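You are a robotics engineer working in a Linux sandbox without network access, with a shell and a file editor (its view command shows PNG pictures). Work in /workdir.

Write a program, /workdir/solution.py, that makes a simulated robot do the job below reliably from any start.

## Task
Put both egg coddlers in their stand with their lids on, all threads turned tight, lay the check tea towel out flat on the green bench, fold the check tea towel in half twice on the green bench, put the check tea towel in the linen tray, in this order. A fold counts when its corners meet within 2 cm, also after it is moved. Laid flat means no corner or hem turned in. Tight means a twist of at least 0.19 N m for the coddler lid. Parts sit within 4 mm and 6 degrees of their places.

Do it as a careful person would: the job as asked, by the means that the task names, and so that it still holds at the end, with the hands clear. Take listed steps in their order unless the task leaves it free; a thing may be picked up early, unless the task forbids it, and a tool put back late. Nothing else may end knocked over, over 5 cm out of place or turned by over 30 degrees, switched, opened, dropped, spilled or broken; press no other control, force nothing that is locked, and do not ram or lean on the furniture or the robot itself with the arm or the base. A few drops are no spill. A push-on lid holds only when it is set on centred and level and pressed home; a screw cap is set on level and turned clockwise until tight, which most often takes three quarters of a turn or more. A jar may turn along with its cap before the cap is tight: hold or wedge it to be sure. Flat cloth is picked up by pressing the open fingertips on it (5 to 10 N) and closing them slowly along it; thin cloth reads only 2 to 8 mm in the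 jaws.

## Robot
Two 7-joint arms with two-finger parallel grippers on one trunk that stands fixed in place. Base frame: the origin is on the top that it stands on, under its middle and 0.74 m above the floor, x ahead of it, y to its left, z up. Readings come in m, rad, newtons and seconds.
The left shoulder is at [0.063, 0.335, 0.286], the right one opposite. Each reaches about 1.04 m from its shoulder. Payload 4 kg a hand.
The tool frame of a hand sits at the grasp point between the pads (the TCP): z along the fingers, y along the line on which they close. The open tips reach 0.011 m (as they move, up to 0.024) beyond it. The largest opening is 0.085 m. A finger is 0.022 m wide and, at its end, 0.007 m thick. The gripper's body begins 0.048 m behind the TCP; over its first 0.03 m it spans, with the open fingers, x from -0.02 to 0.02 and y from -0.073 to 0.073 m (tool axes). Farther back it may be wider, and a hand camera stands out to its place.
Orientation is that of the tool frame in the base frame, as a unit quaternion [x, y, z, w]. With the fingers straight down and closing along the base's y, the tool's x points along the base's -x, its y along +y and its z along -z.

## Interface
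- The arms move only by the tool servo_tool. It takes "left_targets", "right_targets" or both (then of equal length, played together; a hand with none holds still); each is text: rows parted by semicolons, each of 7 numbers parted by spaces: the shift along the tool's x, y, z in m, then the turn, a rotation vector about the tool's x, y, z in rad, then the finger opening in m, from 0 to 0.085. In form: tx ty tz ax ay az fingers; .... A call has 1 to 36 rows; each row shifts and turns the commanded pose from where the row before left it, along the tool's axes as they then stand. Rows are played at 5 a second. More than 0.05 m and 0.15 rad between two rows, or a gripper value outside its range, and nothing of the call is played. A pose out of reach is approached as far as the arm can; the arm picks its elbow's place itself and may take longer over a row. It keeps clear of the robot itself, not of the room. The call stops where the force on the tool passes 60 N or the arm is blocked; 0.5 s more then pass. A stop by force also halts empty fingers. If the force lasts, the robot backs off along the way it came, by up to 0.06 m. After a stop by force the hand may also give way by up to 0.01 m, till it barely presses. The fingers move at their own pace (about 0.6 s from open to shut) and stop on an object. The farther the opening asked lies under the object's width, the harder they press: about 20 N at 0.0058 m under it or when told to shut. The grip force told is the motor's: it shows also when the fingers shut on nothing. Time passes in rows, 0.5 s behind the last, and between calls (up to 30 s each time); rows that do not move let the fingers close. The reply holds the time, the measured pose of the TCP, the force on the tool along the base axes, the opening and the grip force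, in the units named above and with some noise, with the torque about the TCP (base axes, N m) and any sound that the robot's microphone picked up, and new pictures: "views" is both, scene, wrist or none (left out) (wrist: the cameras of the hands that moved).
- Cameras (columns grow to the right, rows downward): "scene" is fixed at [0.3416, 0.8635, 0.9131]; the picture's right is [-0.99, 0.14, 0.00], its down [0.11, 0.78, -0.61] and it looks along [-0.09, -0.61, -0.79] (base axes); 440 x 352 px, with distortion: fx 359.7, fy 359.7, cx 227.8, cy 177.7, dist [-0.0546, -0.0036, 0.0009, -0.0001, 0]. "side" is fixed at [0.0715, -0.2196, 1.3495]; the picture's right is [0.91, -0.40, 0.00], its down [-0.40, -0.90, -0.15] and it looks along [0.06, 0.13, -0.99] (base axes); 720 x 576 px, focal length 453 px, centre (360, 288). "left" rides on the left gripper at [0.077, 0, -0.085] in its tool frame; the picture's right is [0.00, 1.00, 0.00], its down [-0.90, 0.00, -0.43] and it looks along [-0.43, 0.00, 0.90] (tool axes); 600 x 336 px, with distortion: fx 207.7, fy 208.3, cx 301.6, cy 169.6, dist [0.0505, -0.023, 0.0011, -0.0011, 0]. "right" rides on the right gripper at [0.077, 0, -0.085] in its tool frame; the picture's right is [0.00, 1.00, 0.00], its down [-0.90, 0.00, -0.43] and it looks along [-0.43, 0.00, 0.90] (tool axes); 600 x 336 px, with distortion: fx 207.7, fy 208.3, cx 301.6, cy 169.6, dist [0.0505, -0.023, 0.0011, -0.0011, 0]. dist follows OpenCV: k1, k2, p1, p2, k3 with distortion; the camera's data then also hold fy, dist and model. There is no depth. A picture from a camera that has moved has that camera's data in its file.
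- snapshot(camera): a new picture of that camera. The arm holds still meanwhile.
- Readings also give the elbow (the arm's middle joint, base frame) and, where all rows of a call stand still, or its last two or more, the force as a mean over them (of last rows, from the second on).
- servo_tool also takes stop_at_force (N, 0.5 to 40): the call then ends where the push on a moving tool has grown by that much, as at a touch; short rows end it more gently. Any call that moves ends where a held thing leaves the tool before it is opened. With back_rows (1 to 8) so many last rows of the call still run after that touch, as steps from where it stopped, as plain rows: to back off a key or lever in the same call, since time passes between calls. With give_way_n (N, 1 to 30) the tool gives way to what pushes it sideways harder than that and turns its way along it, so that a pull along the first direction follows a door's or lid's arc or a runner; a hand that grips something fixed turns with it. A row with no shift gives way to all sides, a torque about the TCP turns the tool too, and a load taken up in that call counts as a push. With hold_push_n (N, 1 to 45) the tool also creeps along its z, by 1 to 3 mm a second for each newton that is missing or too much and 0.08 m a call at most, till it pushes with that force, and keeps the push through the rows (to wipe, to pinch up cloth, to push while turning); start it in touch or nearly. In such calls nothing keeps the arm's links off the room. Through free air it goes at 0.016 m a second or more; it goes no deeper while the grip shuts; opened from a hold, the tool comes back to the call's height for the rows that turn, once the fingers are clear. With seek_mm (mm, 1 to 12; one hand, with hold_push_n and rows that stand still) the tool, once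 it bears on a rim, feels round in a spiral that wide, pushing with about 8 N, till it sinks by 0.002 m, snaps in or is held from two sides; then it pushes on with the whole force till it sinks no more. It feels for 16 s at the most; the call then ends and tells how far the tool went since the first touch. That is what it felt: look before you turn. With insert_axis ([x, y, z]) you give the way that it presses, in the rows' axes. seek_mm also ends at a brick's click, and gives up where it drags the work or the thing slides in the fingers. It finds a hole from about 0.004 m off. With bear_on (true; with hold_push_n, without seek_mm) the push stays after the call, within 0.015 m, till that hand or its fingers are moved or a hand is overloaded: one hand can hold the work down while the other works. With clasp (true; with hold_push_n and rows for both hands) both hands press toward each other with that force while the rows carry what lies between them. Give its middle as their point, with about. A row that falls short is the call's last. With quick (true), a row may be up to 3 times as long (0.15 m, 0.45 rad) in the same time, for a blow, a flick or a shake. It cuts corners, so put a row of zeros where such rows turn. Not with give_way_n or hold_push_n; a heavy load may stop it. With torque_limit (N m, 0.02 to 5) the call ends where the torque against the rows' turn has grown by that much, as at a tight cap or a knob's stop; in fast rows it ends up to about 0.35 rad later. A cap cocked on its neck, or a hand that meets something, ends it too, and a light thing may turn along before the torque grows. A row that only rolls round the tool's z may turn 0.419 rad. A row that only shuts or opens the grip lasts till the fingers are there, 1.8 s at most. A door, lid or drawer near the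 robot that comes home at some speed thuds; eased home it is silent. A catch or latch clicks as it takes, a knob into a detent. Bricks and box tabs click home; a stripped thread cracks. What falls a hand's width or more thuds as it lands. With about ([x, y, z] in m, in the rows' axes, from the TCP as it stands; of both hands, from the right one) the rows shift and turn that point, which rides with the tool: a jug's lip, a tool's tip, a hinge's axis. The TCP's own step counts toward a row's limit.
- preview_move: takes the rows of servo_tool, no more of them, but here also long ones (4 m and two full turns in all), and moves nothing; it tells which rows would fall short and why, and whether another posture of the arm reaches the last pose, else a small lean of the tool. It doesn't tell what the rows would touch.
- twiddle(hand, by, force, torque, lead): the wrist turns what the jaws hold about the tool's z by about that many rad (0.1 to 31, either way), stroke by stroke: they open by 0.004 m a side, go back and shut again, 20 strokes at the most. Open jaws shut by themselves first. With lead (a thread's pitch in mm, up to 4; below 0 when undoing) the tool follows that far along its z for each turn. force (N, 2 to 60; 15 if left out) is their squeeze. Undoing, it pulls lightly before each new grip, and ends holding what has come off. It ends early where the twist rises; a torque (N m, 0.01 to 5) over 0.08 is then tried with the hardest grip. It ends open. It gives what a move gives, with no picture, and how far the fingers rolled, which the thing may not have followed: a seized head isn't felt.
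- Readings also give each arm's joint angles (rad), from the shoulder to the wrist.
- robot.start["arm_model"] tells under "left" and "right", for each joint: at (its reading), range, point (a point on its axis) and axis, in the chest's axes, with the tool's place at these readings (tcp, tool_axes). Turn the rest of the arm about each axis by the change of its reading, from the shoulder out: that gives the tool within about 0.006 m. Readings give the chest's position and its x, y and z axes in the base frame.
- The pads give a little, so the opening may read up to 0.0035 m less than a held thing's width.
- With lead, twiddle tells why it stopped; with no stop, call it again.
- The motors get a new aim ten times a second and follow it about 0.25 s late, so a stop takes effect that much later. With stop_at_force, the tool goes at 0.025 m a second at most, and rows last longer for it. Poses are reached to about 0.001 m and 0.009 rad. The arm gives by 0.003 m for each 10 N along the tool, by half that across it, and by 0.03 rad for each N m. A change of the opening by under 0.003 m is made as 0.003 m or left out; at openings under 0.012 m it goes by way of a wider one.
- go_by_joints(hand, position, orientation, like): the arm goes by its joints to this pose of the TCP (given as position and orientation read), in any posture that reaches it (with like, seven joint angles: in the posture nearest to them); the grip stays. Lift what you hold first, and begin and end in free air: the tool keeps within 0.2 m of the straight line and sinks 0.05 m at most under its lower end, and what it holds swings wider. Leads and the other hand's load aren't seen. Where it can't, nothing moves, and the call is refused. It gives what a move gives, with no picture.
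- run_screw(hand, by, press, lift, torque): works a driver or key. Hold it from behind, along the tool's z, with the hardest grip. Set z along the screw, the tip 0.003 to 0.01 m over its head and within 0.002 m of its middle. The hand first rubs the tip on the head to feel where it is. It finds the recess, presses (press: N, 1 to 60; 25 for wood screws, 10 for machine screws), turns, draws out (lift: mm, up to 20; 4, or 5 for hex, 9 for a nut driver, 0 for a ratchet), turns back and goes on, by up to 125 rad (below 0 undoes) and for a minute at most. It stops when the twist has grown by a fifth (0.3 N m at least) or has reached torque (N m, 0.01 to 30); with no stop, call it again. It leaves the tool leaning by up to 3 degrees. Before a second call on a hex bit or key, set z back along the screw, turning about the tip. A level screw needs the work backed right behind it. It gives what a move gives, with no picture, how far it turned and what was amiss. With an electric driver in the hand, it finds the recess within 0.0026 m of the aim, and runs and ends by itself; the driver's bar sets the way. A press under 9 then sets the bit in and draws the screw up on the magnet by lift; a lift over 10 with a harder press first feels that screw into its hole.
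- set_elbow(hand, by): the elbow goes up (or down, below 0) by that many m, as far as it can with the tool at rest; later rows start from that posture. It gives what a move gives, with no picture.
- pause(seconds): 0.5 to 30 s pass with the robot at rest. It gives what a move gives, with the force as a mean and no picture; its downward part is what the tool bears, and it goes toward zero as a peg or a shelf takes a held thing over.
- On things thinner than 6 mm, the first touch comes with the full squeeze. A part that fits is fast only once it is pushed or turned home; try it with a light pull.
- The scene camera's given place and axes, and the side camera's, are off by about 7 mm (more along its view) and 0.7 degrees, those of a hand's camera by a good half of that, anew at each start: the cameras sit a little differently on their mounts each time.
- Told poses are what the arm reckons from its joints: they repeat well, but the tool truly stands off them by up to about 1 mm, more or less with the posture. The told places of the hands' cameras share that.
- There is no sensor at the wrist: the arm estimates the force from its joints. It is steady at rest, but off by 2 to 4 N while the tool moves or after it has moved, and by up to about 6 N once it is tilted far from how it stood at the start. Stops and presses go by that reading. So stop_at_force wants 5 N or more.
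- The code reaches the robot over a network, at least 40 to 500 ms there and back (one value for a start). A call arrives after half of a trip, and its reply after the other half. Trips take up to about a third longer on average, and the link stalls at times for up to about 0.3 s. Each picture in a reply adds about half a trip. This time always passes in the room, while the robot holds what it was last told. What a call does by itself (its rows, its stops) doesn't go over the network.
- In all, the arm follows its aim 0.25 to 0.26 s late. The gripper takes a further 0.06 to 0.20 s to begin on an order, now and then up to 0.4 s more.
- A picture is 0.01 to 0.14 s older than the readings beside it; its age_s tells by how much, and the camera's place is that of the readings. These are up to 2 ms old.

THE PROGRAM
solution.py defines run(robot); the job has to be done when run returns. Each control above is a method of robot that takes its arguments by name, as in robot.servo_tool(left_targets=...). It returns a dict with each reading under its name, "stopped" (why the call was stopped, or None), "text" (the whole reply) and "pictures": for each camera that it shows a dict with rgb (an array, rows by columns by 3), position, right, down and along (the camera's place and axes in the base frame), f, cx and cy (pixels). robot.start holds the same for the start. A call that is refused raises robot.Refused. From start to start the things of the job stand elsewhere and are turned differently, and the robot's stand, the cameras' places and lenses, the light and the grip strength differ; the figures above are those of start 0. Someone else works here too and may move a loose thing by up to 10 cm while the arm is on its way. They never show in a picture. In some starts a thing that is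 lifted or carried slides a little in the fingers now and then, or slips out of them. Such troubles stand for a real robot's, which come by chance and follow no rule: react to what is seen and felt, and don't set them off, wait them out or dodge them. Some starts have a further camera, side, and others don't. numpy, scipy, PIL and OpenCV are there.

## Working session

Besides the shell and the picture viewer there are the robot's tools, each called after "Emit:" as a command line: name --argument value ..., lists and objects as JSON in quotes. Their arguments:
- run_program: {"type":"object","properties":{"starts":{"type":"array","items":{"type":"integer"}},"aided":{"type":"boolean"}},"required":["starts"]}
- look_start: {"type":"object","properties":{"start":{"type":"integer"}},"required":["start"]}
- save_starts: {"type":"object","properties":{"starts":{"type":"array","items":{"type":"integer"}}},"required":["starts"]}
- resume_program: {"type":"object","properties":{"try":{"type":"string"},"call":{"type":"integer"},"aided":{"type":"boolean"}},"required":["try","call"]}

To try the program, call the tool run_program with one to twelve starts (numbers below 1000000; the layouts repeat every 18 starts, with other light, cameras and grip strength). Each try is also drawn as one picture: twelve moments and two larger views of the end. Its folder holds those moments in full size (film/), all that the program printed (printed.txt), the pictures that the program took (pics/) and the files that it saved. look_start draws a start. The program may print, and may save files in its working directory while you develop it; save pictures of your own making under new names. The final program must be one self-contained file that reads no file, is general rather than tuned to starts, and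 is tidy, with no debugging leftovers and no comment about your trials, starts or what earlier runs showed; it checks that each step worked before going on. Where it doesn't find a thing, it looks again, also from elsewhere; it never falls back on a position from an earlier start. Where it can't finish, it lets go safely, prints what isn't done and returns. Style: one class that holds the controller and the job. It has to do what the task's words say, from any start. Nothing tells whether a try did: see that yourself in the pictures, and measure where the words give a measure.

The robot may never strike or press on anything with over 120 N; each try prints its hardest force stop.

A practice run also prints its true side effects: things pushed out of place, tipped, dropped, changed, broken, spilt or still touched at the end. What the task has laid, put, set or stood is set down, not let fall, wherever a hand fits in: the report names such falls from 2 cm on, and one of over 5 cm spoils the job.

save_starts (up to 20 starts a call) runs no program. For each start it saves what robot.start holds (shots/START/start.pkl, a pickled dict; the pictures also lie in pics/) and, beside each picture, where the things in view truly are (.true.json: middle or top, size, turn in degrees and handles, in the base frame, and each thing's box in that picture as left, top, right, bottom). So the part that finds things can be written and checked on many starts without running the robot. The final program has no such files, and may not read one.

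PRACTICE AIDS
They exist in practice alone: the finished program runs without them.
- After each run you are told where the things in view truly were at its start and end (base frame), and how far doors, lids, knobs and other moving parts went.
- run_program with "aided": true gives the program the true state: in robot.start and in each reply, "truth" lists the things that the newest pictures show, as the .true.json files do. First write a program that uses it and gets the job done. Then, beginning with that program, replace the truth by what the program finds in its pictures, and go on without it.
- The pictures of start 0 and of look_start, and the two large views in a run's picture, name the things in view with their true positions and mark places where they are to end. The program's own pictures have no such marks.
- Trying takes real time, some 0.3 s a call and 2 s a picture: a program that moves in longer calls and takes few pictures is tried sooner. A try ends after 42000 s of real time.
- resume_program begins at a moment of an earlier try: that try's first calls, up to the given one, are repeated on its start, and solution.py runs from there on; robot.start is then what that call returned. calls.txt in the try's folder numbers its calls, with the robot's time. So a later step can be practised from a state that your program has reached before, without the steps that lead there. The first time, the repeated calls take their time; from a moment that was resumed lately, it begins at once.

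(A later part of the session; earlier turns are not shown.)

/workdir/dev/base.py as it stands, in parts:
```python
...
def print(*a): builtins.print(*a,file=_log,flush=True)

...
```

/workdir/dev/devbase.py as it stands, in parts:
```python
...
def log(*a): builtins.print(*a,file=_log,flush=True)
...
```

```bash
cd /workdir; cat src/10_motion.py; cat dev/t8.py
```

```text
class Job:
    """The controller of the two arms, and the job that they do."""

    def __init__(self, robot):
        self.robot = robot
        self.now = dict(robot.start)
        self.grip = {hand: OPEN for hand in HANDS}
        chest = np.array(self.now["chest position"])
        self.arms = {}
        for hand in HANDS:
            arm = {key: np.array(value, float) for key, value in robot.start["arm_model"][hand].items()}
            arm["point"] += chest
            arm["tcp"] += chest
            arm["axis"] /= norm(arm["axis"])[:, None]
            arm["tool_axes"] = Rotation.from_matrix(arm["tool_axes"].T).as_matrix()
            self.arms[hand] = arm
        self.base = {hand: self.arms[hand]["point"][0, :2] for hand in HANDS}
        self.mount = {hand: np.zeros(6) for hand in HANDS}
        self.bench = {"back": -0.1, "front": 0.7}
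        self.things, self.settled, self.cloth, self.overview = [], [], np.zeros((0, 2)), []
        self.taken = self.towel = self.tray_home = self.folds = self.margin = None
        self.lane, self.lane_clear, self.smoothed = 0.0, False, False
        self.misses, self.pulls, self.draws = 0, 0, []
        self.chance = np.random.default_rng(0)

    # ------------------------------------------------------------------ readings and rows

    def call(self, control, **arguments):
        try:
            reply = getattr(self.robot, control)(**arguments)
        except self.robot.Refused as refusal:
            raise RuntimeError(f"the robot refused {control}: {refusal}") from refusal
        self.now.update(reply)
        return reply

    def pose(self, hand):
        axes = Rotation.from_quat(self.now[hand + "_orientation"]).as_matrix()
        return np.r_[self.now[hand + "_position"], bearing(axes[:, 0]), np.arcsin(axes[2, 0]),
                     np.arctan2(-axes[2, 1], -axes[2, 2])]

    def gap(self, hand):
        return self.now[hand + "_finger_gap"]

    def play(self, paths, grips=None, **options):
        """Play one row for each pose of the hands' paths. Returns why it stopped, or None."""
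        texts = {}
        for hand, path in paths.items():
            places = np.vstack([self.now[hand + "_position"], path[:, :3]])
            turns = Rotation.concatenate([Rotation.from_quat(self.now[hand + "_orientation"]),
                                          Rotation.from_matrix(tool_axes(path))])
            back = turns[:-1].inv()
            openings = np.broadcast_to((grips or {}).get(hand, self.grip[hand]), len(path))
            rows = np.c_[back.apply(np.diff(places, axis=0)), (back * turns[1:]).as_rotvec(), openings]
            texts[hand] = [" ".join(f"{value:.5f}" for value in row) for row in rows]
            self.grip[hand] = float(openings[-1])
        for first in range(0, len(path), 36):
            targets = {hand + "_targets": "; ".join(rows[first:first + 36]) for hand, rows in texts.items()}
            stopped = self.call("servo_tool", **targets, **options)["stopped"]
            if stopped:
                return stopped
        return None

    def roll(self, hand, turns, grips, **options):
        """Rows that stay in place and only roll about the fingers or work them."""
        turns, grips = np.broadcast_arrays(turns, grips)
        self.grip[hand] = float(grips[-1])
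        rows = "; ".join(f"0 0 0 0 0 {turn:.4f} {grip:.4f}" for turn, grip in zip(turns, grips))
        return self.call("servo_tool", **{hand + "_targets": rows}, **options)["stopped"]

    def fingers(self, hand, opening):
        self.roll(hand, [0], opening)
        return self.gap(hand)

    def paced(self, corners, step=0.042, ease=False):
        """Rows along the lines through the hands' corners, all hands keeping time."""
        lines = {}
        for hand, way in corners.items():
            lines[hand] = np.vstack([self.pose(hand), way])
            lines[hand][0, 3] = lines[hand][1, 3] - wrap(lines[hand][1, 3] - lines[hand][0, 3])
        moves = np.stack([np.diff(line, axis=0) for line in lines.values()])
        effort = np.maximum(norm(moves[..., :3]) / step, norm(moves[..., 3:]) / 0.135).max(0)
        clock = np.r_[0, np.cumsum(effort + 1e-6)]
        share = np.linspace(0, 1, int(clock[-1] * (1.5 if ease else 1)) + 2)[1:]
        ticks = clock[-1] * (share ** 2 * (3 - 2 * share) if ease else share)
        return {hand: np.stack([np.interp(ticks, clock, column) for column in line.T], -1)
                for hand, line in lines.items()}

    def move(self, hand, way, grip=None, step=0.042, **options):
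        """Go in straight lines through one pose or several. Returns why it stopped, or None."""
        return self.play(self.paced({hand: way}, step), None if grip is None else {hand: grip}, **options)

    def arrives(self, hand, way, **options):
        """Move through free air. False if the hand is stopped or falls short."""
        stopped = self.move(hand, way, **options)
        return not stopped and norm(self.pose(hand)[:3] - np.atleast_2d(way)[-1, :3]) < 0.012

    def go(self, hand, way, **options):
        if not self.arrives(hand, way, **options):
            raise RuntimeError(f"the {hand} hand did not arrive")

    # ------------------------------------------------------------------ planning

    def chain(self, hand, angles):
        """Joint points, joint axes, TCP and tool axes for a batch of joint angles."""
        arm = self.arms[hand]
        turn, shift = np.tile(np.eye(3), (len(angles), 1, 1)), np.zeros((len(angles), 3))
        points, axes = [], []
        for point, axis, angle in zip(arm["point"], arm["axis"], (angles - arm["at"]).T):
            points.append(turn @ point + shift)
            axes.append(turn @ axis)
            turn = turn @ Rotation.from_rotvec(angle[:, None] * axis).as_matrix()
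            shift = points[-1] - turn @ point
        return np.stack(points, 1), np.stack(axes, 1), turn @ arm["tcp"] + shift, turn @ arm["tool_axes"]

    def arm_balls(self, hand, angles, gap):
        """Balls that cover the hand, then the forearm, then the upper arm, in the base frame."""
        points, _, tcp, axes = self.chain(hand, angles)
        local = hand_balls(gap)
        centres = np.concatenate([tcp[:, None] + local[:, :3] @ axes.transpose(0, 2, 1),
                                  blend(points[:, 5], points[:, 3], 4), blend(points[:, 3], points[:, 1], 5)], 1)
        radii = np.r_[local[:, 3], [0.05] * 9]
        return np.concatenate([centres, np.broadcast_to(radii[:, None], centres.shape[:2] + (1,))], -1)

    def follow(self, hand, paths, angles=None):
        """Joint angles along a batch of paths, as the servo would find them, and what they miss by."""
        angles = np.broadcast_to(self.now[hand + "_joint angles"] if angles is None else angles, (len(paths), 7))
        course, misses, limits = [], [], self.arms[hand]["range"]
        for poses in paths.transpose(1, 0, 2):
            for _ in range(3):
                points, axes, tcp, turned = self.chain(hand, angles)
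                twist = Rotation.from_matrix(tool_axes(poses) @ turned.transpose(0, 2, 1)).as_rotvec()
                error = np.c_[poses[:, :3] - tcp, twist]
                slopes = np.concatenate([np.cross(axes, tcp[:, None] - points), axes], -1)
                square = slopes.transpose(0, 2, 1) @ slopes + 1e-4 * np.eye(6)
                ease = np.clip(angles, limits[:, 0] + 0.25, limits[:, 1] - 0.25) - angles
                rest = error[..., None] - slopes.transpose(0, 2, 1) @ ease[..., None]
                angles = angles + np.clip(ease + (slopes @ np.linalg.solve(square, rest))[..., 0], -0.4, 0.4)
            course.append(angles)
            misses.append(norm(error[:, :3]))
        return np.stack(course, 1), np.stack(misses, 1)

    def slack(self, hand, paths, gap=None, skip=(), angles=None, beside=None):
        """For each path, the least room (m) that it leaves to joint limits, the robot and the things.

        beside holds the joint angles of the other arm along the paths, if that moves too.
        """
        course, misses = self.follow(hand, paths, angles)
        limits = self.arms[hand]["range"]
        rooms = [0.12 * np.minimum(course - limits[:, 0], limits[:, 1] - course).min(-1),
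                 0.12 * (course[..., 3] - 0.35), 0.05 - 10 * misses]
        balls = self.arm_balls(hand, course.reshape(-1, 7), self.grip[hand] if gap is None else gap)
        balls = balls.reshape(course.shape[:2] + (-1, 4))
        other = HANDS[hand == "left"]
        fixed = np.array(MAST + ((*self.base[other], 0.05, 0.35),))
        rooms.append(cylinder_gap(balls, fixed).min((-1, -2)) - 0.012)
        rooms.append(cylinder_gap(balls[:, :, :-7], np.array([(*self.base[hand], 0.05, 0.35)])).min((-1, -2)) - 0.012)
        rooms.append((balls[..., 0] - balls[..., 3]).min(-1) - self.bench["back"] - 0.01)
        aloft = np.maximum(balls[..., 2] + 0.01, balls[..., 0] - self.bench["front"]) - balls[..., 3]
        rooms.append(aloft[..., 2:].min(-1))
        things = [cylinder for thing in self.things if not any(thing is one for one in skip)
                  for cylinder in self.cylinders(thing)]
        if things:
            rooms.append(2 * cylinder_gap(balls, np.array(things)).min((-1, -2)))
        if beside is None:
            theirs = self.arm_balls(other, np.array([self.now[other + "_joint angles"]]), self.grip[other])[0]
        else:
            theirs = self.arm_balls(other, beside.reshape(-1, 7), gap).reshape(course.shape[:2] + (1, -1, 4))
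        apart = norm(balls[..., None, :3] - theirs[..., :3]) - balls[..., None, 3] - theirs[..., 3]
        rooms = np.array(rooms + [apart.min((-1, -2)) - 0.012])
        if angles is None:      # a tight spot that the arm is in already must not keep it from leaving
            rooms -= np.minimum(rooms[..., :1] - 0.01, 0) * np.linspace(1, 0, rooms.shape[-1])
        return np.min(rooms, axis=(0, 2))

    def twist(self, hand, poses):
        """How far the hand is turned in these poses from the way that its arm points."""
        return wrap(poses[..., 3] - bearing(poses[..., :2] - self.base[hand]))

    def routes(self, hand, start, goals, over, varied=False):
        """Paths from start to the goals: up to the height over, round the arm's base, and down.

        Varied ones, but for the first, swerve to the arm's own side and time their parts by chance.
        """
        start, goals = np.broadcast_arrays(start, goals)
        ends = []
        for pose in (start, goals):
            away = pose[..., :2] - self.base[hand]
            ends.append(np.stack([norm(away), bearing(away), np.maximum(pose[..., 2], over),
                                  self.twist(hand, pose), pose[..., 4], pose[..., 5]], -1))
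        share, swerve = np.linspace(0, 1, 17)[:, None], 0
        if varied:
            amount = np.linspace(0, 1, len(goals))[:, None, None] ** 0.5
            late, early = 0.4 * amount * self.chance.random((2, len(goals), 1, 6))
            swerve = amount * self.chance.random(late.shape) * np.sin(np.pi * share)
            swerve *= (0.08, np.sign(self.base[hand][1]), 0.1, 0, 0, 0)
            share = np.clip((share - late) / (1 - late - early), 0, 1)
        polar = ends[0][..., None, :] + share * (ends[1] - ends[0])[..., None, :] + swerve
        arc = np.concatenate([self.base[hand] + polar[..., :1] * heading(polar[..., 1]), polar[..., 2:]], -1)
        arc[..., 3] += polar[..., 1]
        first, last = arc[..., 0, :], arc[..., -1, :]
        return np.concatenate([blend(at_height(first, start[..., 2]), first, 3), arc[..., 1:, :],
                               blend(last, at_height(last, goals[..., 2]), 5)], -2)

    def pick_route(self, hand, goals, over, gap=None, skip=(), merit=0.0):
        """The best of the routes to several goals that would all do, or None if none is free."""
        start = self.pose(hand)
        paths = self.routes(hand, start, goals, over)
        room = self.slack(hand, paths, gap, skip)
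        turning = norm(paths[:, -1, 3:] - paths[:, 0, 3:])
        best = np.argmax(np.minimum(room, 0.03) + np.where(room > 0, merit - 0.002 * turning, -1))
        return paths[best] if room[best] > 0 else None

    def elbow_up(self, hand, pose):
        """Joint angles that reach a pose with the elbow up."""
        azimuth, sense = bearing(pose[:2] - self.base[hand]), np.sign(self.arms[hand]["axis"][0, 2])
        seed = [sense * azimuth, 0.4, 0, 1.8, 0, 1.0, sense * wrap(pose[3] - azimuth)]
        return self.follow(hand, np.tile(pose, (1, 4, 1)), np.array(seed))[0][0, -1]

    def rest(self, hand):
        return stance(self.base[hand] + [0.32, 0], 0.33, 0, 0.15)

    def unwind(self, hand, pose):
        """Go by the joints to a pose in free air, into the posture with the elbow up."""
        self.call("go_by_joints", hand=hand, position=pose[:3].tolist(), like=self.elbow_up(hand, pose).tolist(),
                  orientation=Rotation.from_matrix(tool_axes(pose)).as_quat().tolist())

    def lift_elbow(self, hand, slump=0.01):
        """Bring an elbow that has swung sideways, and so sunk by more than slump, back up.

        An upright upper arm picks up a twist instead, which is taken out.
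        """
        for _ in range(2):
            points = self.chain(hand, np.array([self.now[hand + "_joint angles"]]))[0][0]
            line = unit(points[5] - points[1])
            out = points[3] - points[1] - line * (line @ (points[3] - points[1]))
            missing = norm(out) * norm(line[:2]) - out[2]
            if missing > slump:
                self.call("set_elbow", hand=hand, by=min(float(missing) + 0.005, 0.3))
            if missing < 0.3:
                break
        _, lean, twist = np.abs(self.now[hand + "_joint angles"][:3])
        if lean < 0.35 and twist > 0.7 and self.pose(hand)[2] > 0.05:
            with suppress(RuntimeError):
                self.unwind(hand, self.pose(hand))

    def planned(self, hand, plan):
        """The path that plan() gives from here or, failing that, from a fresh posture."""
        self.lift_elbow(hand, 0.07)
        path = plan()
        if path is None:
            here = self.pose(hand)
            away = here[:2] - self.base[hand]
            fresh = stance(self.base[hand] + away * max(1, 0.32 / norm(away)), max(here[2], 0.22), bearing(away))
            self.move(hand, self.routes(hand, here, fresh, 0.22))
            self.unwind(hand, fresh)
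            path = plan()
        return path

    def travel(self, hand, goals, grip=None, over=0.2, needed=True):
        """Take the empty hand through the air to one of these poses, the earlier ones preferred."""
        goals = np.atleast_2d(goals)
        if norm(self.pose(hand)[:3] - goals[0, :3]) < 0.005 and abs(wrap(self.pose(hand)[3] - goals[0, 3])) < 0.05:
            return True
        merit = -0.003 * np.arange(len(goals))
        path = self.planned(hand, lambda: self.pick_route(hand, goals, over, grip, merit=merit))
        there = path is not None and self.arrives(hand, path, grip=grip)
        if needed and not there:
            raise RuntimeError(f"the {hand} hand finds no free way")
        return there

    def park(self, hand):
        side = np.sign(self.base[hand][1])
        self.travel(hand, self.rest(hand) + stance((0, side * 0.05)), grip=OPEN)
        self.lift_elbow(hand)

"""offline feasibility of the towel stage with ideal states"""
exec(open('/workdir/dev/fake.py').read())
KIND={'egg coddler':'jar','coddler lid':'lid','coddler stand':'stand','dry tray':'tray'}
class T(DevJob):
    expect=0.004
    def note(s,tag,*a):
        if tag.startswith('sides: plans'): s.info.append(tag[13:].replace('0.0','').replace('[','(').replace(']',')'))
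        if tag.startswith('sides: brush'): s.info.append(tag[13:])
        if tag.startswith('room'): 
            R=list(map(float,tag[6:tag.index(']')].split())); k=np.argmax(R); w=min([(float(x[1][k].split()[1].split('[')[0]),x[0][0]+':'+x[1][k].split()[0]) for x in WHY[-4:]])
            s.info.append('%.0f'%(1000*R[k])+('('+w[1]+')')*(R[k]<0.004)); s.why=WHY[-4:]
    def look(s,*a): return dict(seen=np.zeros((9,9),np.float32))
    def hide(s,*a): pass
    def map_towel(s,*a): pass
    def search(s,*a): return [dict(s.tray,score=1)]
    def plan_slide(s,tray,at,turn):
        r=Job.plan_slide(s,tray,at,turn)
        if r: s.tray=dict(tray,at=at,yaw=tray['yaw']+turn); s.info.append('tray(%.2f,%.2f t%.2f)'%(*at,r[1][0,4]))
        return r
    def fly_both(s,*a):
        r=Job.fly_both(s,*a)
        if not r:
            s.info.append('X')
            if V: builtins.print(s.info[-4:],[(h,w[:3]) for h,w in WHY[-2:]])
        return r
    def unwind(s,h,p): s.info.append('U'); Job.unwind(s,h,p)
    def outline(s): return s.rect
    def checks(s): return 0,0,1
    def measures(s,*a): return True
    def smooth(s): return False
    def extent(s,p,d,most=0): return np.full(p.shape[:-1],0.018)
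    def plan_pair(s,*a,**k):
        r=Job.plan_pair(s,*a,**k)
        if r: s.info[-1]+='/%.2f,%.2f'%(max(abs(p[0,4]) for p in r.values()),max(norm(p[:,4:]).max() for p in r.values()))
        elif V: builtins.print(s.info[-2:],s.why)
        return r
    def leeway(s,paths,*a):
        r=Job.leeway(s,paths,*a)
        if not getattr(s,'watch',0): s.info.append('%s'%min(WHY[-2][1],WHY[-1][1],key=lambda w:float(w[0].split()[1].split('[')[0]))[0])
        return r
    def nip(s,h,p):
        path,g=s.nipping(p,.024); path=s.paced({h:path[:7]},0.012)[h]; s.slack(h,path[None],NIP); c,m=s.follow(h,path[None]); s.info.append('N(%s q4 %.2f)'%(WHY[-1][1][0].split('[')[0],c[0,:,3].min())); Job.nip(s,h,p)
    def together(s,ways,*a,**k):
        if len(ways)==2 and getattr(s,'watch',0): s.shared_room({h:p[None] for h,p in s.paced(ways,0.03).items()},0.005); s.info.append('T(%s)'%WHY[-2][1][0].split('[')[0])
        Job.together(s,ways,*a,**k)
    def fold_again(s): s.watch=1; Job.fold_again(s); s.watch=0
    def lay(s,st): s.last={0:st}; Job.lay(s,st)
    def box(s,x1,deep,y,wide): s.rect=np.array([(x1-deep,y-wide/2),(x1,y-wide/2),(x1,y+wide/2),(x1-deep,y+wide/2)])
    def main(s):
        b=s.true('green bench')[0]['top']; s.bench=dict(back=b[0]-.34,front=b[0]+.34,right=b[1]-.59,left=b[1]+.59); F=s.bench['front']
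        th={KIND[t['name']]:dict(kind=KIND[t['name']],at=np.array((t.get('centre') or t['top'])[:2]),z=0.0,yaw=np.radians(t['yaw']+90)) for t in s.truth if t['name'] in KIND}
        s.tray=th['tray']; s.things=[th['stand']]
        s.settled=[th['stand']]+[dict(kind='coddler',at=w,z=WELL_FLOOR,yaw=0) for w in s.wells()]; s.things=s.settled+[s.tray]
        for h in HANDS[::-1]: Job.unwind(s,h,s.rest(h))
        s.clear_lane(); s.info.append('lane %.3f'%s.lane)
        P=grid(0,F,-.7,.7,FINE); c=np.array(s.true('check tea towel')[0]['centre'][:2]); s.towel=dict(origin=P[0,0],cloth=np.float32(norm(P-c)<0.11))
        def hem(tag,a,b):
            s.info.append('| '+tag); s.hems=lambda:[(np.linspace(a,b,int(norm(np.subtract(a,b))/.004)),(True,True))]; s.pulls=2; s.draws=[('away',0,0)]*2*(tag=='short'); s.shake_out=lambda:s.info.append('NO'); s.spread(); s.info+=[d[0] for d in s.draws[-1:]]; s.view()
        L=s.lane
        if not Q:
            s.info.append('| shake'); s.shake_out(); s.view()
            hem('near',(F-.335,L+.2),(F-.335,L-.2))
            st=s.draw_in(.27); M=st[-1,1]; x0=st[-1,0]-.03; s.info.append('M %.2f x0 %.2f'%(M,x0)); x1=min(F-.01,x0+.42)
            hem('rside',(x0,M-.156),(x1,M-.156))
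            hem('lside',(x1,M+.156),(x0,M+.156))
            hem('short',(F-.025,L+.21),(F-.32,L+.21))
            hem('far',(F-.02,L-.2),(F-.02,L+.2))
            for tag,box in (('ly',(F-.02,SHORT-.03,L,LONG-.03)),('flat',(F-.02,SHORT,L,LONG)),('lx',(x1,x1-x0-.0,M,SHORT))):
                s.box(*box); s.info.append('| '+tag); s.watch=1; Job.smooth(s); s.watch=0; s.view()
            s.box(F,.24,L,LONG); s.info.append('| pull %s'%s.pull_in()); s.view()
        s.box(F-.02,SHORT,L,LONG); s.info.append('| f1'); s.fold_once(); st=s.last[0][-1]; s.view(.28)
        a=heading(st[3]); i=leftward(a); m=st[:2]+.195*a; m[0]=F+JUT-.157*a[1]
        s.rect=np.array([m-.216*a-.157*i,m-.157*i,m+.157*i,m-.216*a+.157*i]); s.info.append('| f2 y%.2f'%m[1]); s.fold_again(); s.view(.28)
        s.rect[:2]+=.157*i; s.cloth=s.rect; s.info.append('| edge')
        def moved(a,b,*r):
            ok=Job.drag(s,a,b,*r); s.box(F+.033,.216,b[:,1].mean(),.157); s.cloth=s.rect; s.info.append('y%.2f'%b[:,1].mean()); return ok
        s.drag=moved; s.lane_clear=True
        for _ in range(3):
            s.done=False; s.stow(); s.view(.28)
            if s.done: break
        else: s.info.append('NO STOW')
        s.return_tray()
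    def release(s): s.done=True; Job.release(s)
V='-v' in sys.argv; Q='-q' in sys.argv; args=[a for a in sys.argv[1:] if a[0]!='-']
for n in (map(int,args) if args else range(18)):
    r=Fake(n); j=r.job=T(r); j.info=[]; t0=time.time()
    try: j.main(); res='ok'
    except (RuntimeError,AssertionError) as e:
        res=str(e)
        if V: builtins.print(WHY[-2:])
    builtins.print(n,res,'sim %.0f cpu %.0f'%(r.t,time.time()-t0),' '.join(j.info).replace('/0.00,0.00',''),flush=True)
```

```bash
cd /workdir; python3 dev/v5.py 041 296:26 296:28 294:28 294:30 297:56 297:58 290:34 290:36; grep -n -A12 "ACT brush" runs/041_start296/log.txt | sed -n 1,16p | cut -c1-220
```

```text
54:  ACT brush
55-   sides: brush 4 [4, 0, 0]
56-[94] 241s brushed [ 0.122  0.078  0.063 -0.052 -0.149 -0.052] 0.0000 F[ 0. -0.  1.] [ 0.116 -0.07   0.063 -0.058 -0.146  0.054] 0.0000 F[ 1. -0. -2.]
57-[95] 245s brushed [ 0.143  0.184  0.063 -0.055 -0.245  0.197] 0.0000 F[-1.  1.  0.] [ 0.119 -0.175  0.063 -0.048 -0.102 -0.3  ] 0.0000 F[-2. -1. -1.]
58-[96] 253s brushed [ 0.596  0.16   0.06  -0.066 -0.002  0.002] 0.0000 F[-1. -1. -1.] [ 0.572 -0.217  0.06  -0.072 -0.004 -0.006] 0.0000 F[ 1.  0. -0.]
59-[97] 258s brushed [ 0.602  0.049  0.061 -0.082 -0.004 -0.05 ] 0.0000 F[-0. -1. -2.] [ 0.589 -0.104  0.061 -0.078  0.004  0.054] 0.0000 F[ 1. -2. -1.]
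60-[100] 262s VIEW pics 28 [[545,-180,3],[563,132,6],[189,152,3],[176,-158,5]] open 0.93 top 0.008
61-   sides [ 0.0825 -0.1141  0.0875 -0.1177] stray 0.0069
62-   hems [(40, 1, 1), (38, 1, 1), (30, 1, 1), (30, 1, 1)]
63-   sides: ACT hem 40 c2 [0.5537 0.134 ] [0.1736 0.156 ] away
64-   room [-0.0178 -0.0176 -0.0919 -0.0919] twist [6.4753 5.9741 9.6053 9.1042]
65-   sides: ACT hem 40 c2 [0.5537 0.134 ] [0.1736 0.156 ] in
66-   room [ 0.0086 -0.1399  0.0086 -0.1399] twist [6.9528 9.3143 6.802  9.1635]
--
71:  ACT brush
72-   sides: brush 4 [4, 0, 0]
```

View /workdir/view/a.png

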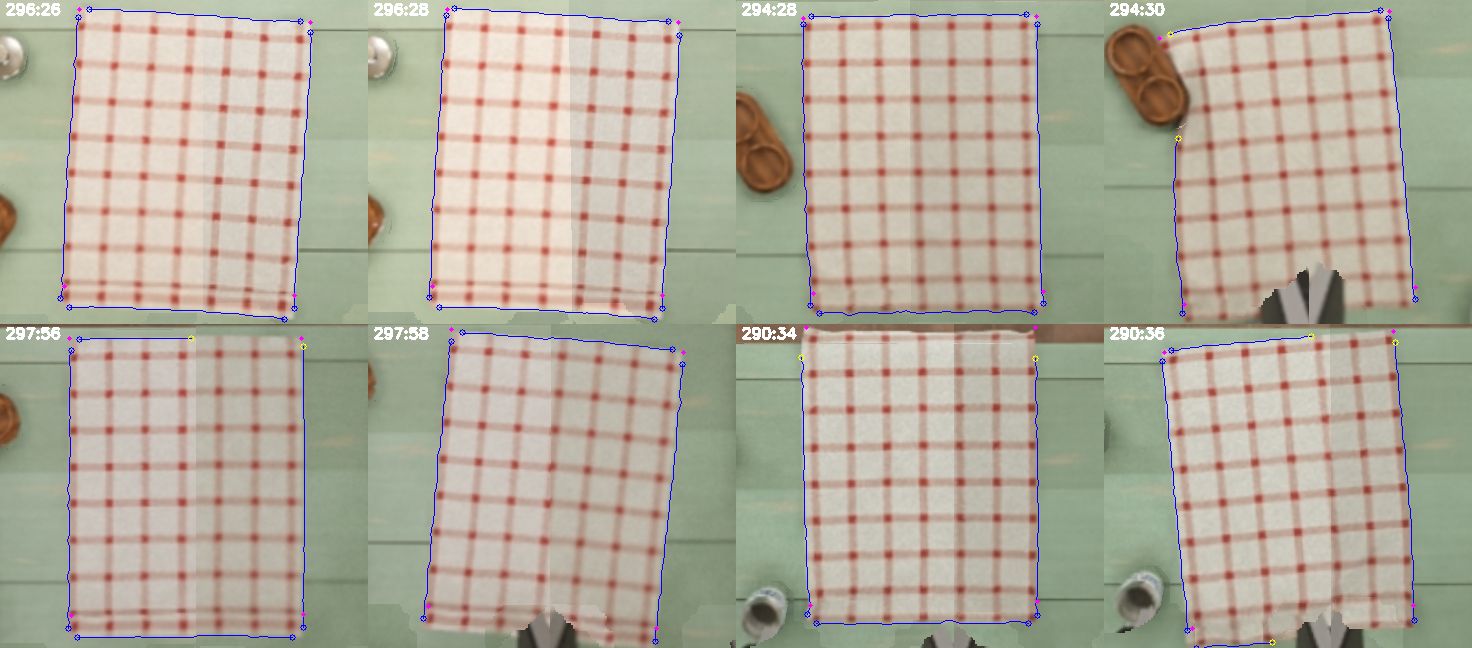

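```bash
cd /workdir; cat > /tmp/z.py <<'E'
import glob,re,numpy as np
R=[]
for d in glob.glob('/workdir/runs/04[01]_start*'):
    last=''
    for l in open(d+'/log.txt'):
        if 'ACT' in l: last=l
        if ' pressed ' in l and 'drag' in last:
            for p,F in re.findall(r'\[([-\d. e]+)\] \S+ F\[([-\d. ]+)\]',l):
                p=np.array(p.split(),float); F=np.array(F.split(),float)
                if len(p)==6: R.append([p[0],abs(p[1]),p[2]-.026*np.cos(p[4])*np.cos(p[5])-abs(np.sin(p[4:]))@(.011,.007),F[2],np.hypot(p[4],p[5])])
R=np.array(R); print(len(R))
for lo,hi in((0,.02),(.02,.15),(.15,.3),(.3,1)):
  for f0,f1 in ((0,14),(14,40)):
    m=(R[:,4]>=lo)&(R[:,4]<hi)&(R[:,3]>=f0)&(R[:,3]<f1)
    if m.sum(): print(lo,hi,f0,m.sum(),'z %.1f +- %.1f F %.1f +- %.1f'%(1000*R[m,2].mean(),1000*R[m,2].std(),R[m,3].mean(),R[m,3].std()))
E
python3 /tmp/z.py; grep -h "brushed" runs/041_start29*/log.txt | cut -c1-200 | awk 'NR%14==0' | head -14
```

```text
132
0 0.02 0 44 z -0.7 +- 0.5 F 10.8 +- 1.2
0 0.02 14 2 z -0.6 +- 0.5 F 14.0 +- 0.0
0.02 0.15 0 49 z -1.1 +- 0.5 F 8.9 +- 1.7
0.02 0.15 14 1 z -0.3 +- 0.0 F 14.0 +- 0.0
0.15 0.3 0 9 z -1.2 +- 0.2 F 4.7 +- 2.1
0.15 0.3 14 20 z 0.7 +- 0.6 F 20.2 +- 0.8
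0.3 1 0 7 z -1.4 +- 0.4 F 2.0 +- 1.7
[216] 638s brushed [ 0.127  0.17   0.064  0.007 -0.149  0.254] 0.0000 F[1. 0. 1.] [ 0.131 -0.189  0.064  0.004 -0.255 -0.252] 0.0000 F[-0.  1.  1.]
[143] 411s brushed [ 0.202  0.119  0.061 -0.066 -0.054 -0.002] 0.0000 F[-2.  1. -4.] [ 0.181 -0.343  0.063 -0.068 -0.5   -0.048] 0.0000 F[-2. -0.  0.]
[118] 303s brushed [ 0.217 -0.069  0.06   0.012  0.     0.004] 0.0000 F[-1.  1.  0.] [ 0.225 -0.24   0.063  0.01  -0.253 -0.051] 0.0000 F[-0.  2. -0.]
[226] 601s brushed [ 0.343  0.09   0.062 -0.032  0.002 -0.002] 0.0000 F[0. 0. 1.] [ 0.325 -0.387  0.061 -0.034  0.002 -0.004] 0.0000 F[-0.  2. -0.]
[115] 372s brushed [0.59  0.121 0.06  0.014 0.    0.002] 0.0000 F[-1. -1. -1.] [ 0.594 -0.256  0.06   0.01  -0.    -0.002] 0.0000 F[-0. -1. -1.]
[222] 724s brushed [ 0.59  -0.045  0.062 -0.11  -0.002 -0.002] 0.0000 F[-0. -1. -1.] [ 0.565 -0.251  0.061 -0.116  0.    -0.002] 0.0000 F[-1.  0. -2.]
[138] 406s brushed [ 0.344  0.211  0.061 -0.032 -0.002 -0.002] 0.0000 F[-1. -1.  2.] [ 0.329 -0.274  0.062 -0.032 -0.006  0.004] 0.0000 F[ 0. -0. -2.]
[224] 652s brushed [ 0.225  0.218  0.064  0.005 -0.196  0.055] 0.0000 F[-1.  0.  1.] [ 0.23  -0.27   0.064  0.003 -0.251 -0.102] 0.0000 F[ 1.  0. -2.]
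[157] 409s brushed [ 0.589  0.23   0.06   0.01  -0.002 -0.002] 0.0000 F[-2.  0.  2.] [ 0.591 -0.262  0.061  0.008  0.     0.002] 0.0000 F[-0.  0. -1.]
[272] 752s brushed [ 0.455  0.19   0.06  -0.038  0.002  0.002] 0.0000 F[-1. -0.  2.] [ 0.437 -0.255  0.06  -0.046  0.    -0.   ] 0.0000 F[-1.  1.  0.]
[117] 324s brushed [ 0.584  0.151  0.061 -0.004 -0.002 -0.002] 0.0000 F[-1.  2. -2.] [ 0.58  -0.311  0.06  -0.006 -0.     0.002] 0.0000 F[ 2. -3. -2.]
[222] 618s brushed [ 0.186  0.008  0.06  -0.008  0.    -0.052] 0.0000 F[-0.  0. -2.] [ 0.192 -0.146  0.063 -0.002 -0.2   -0.   ] 0.0000 F[-0.  0. -2.]
```

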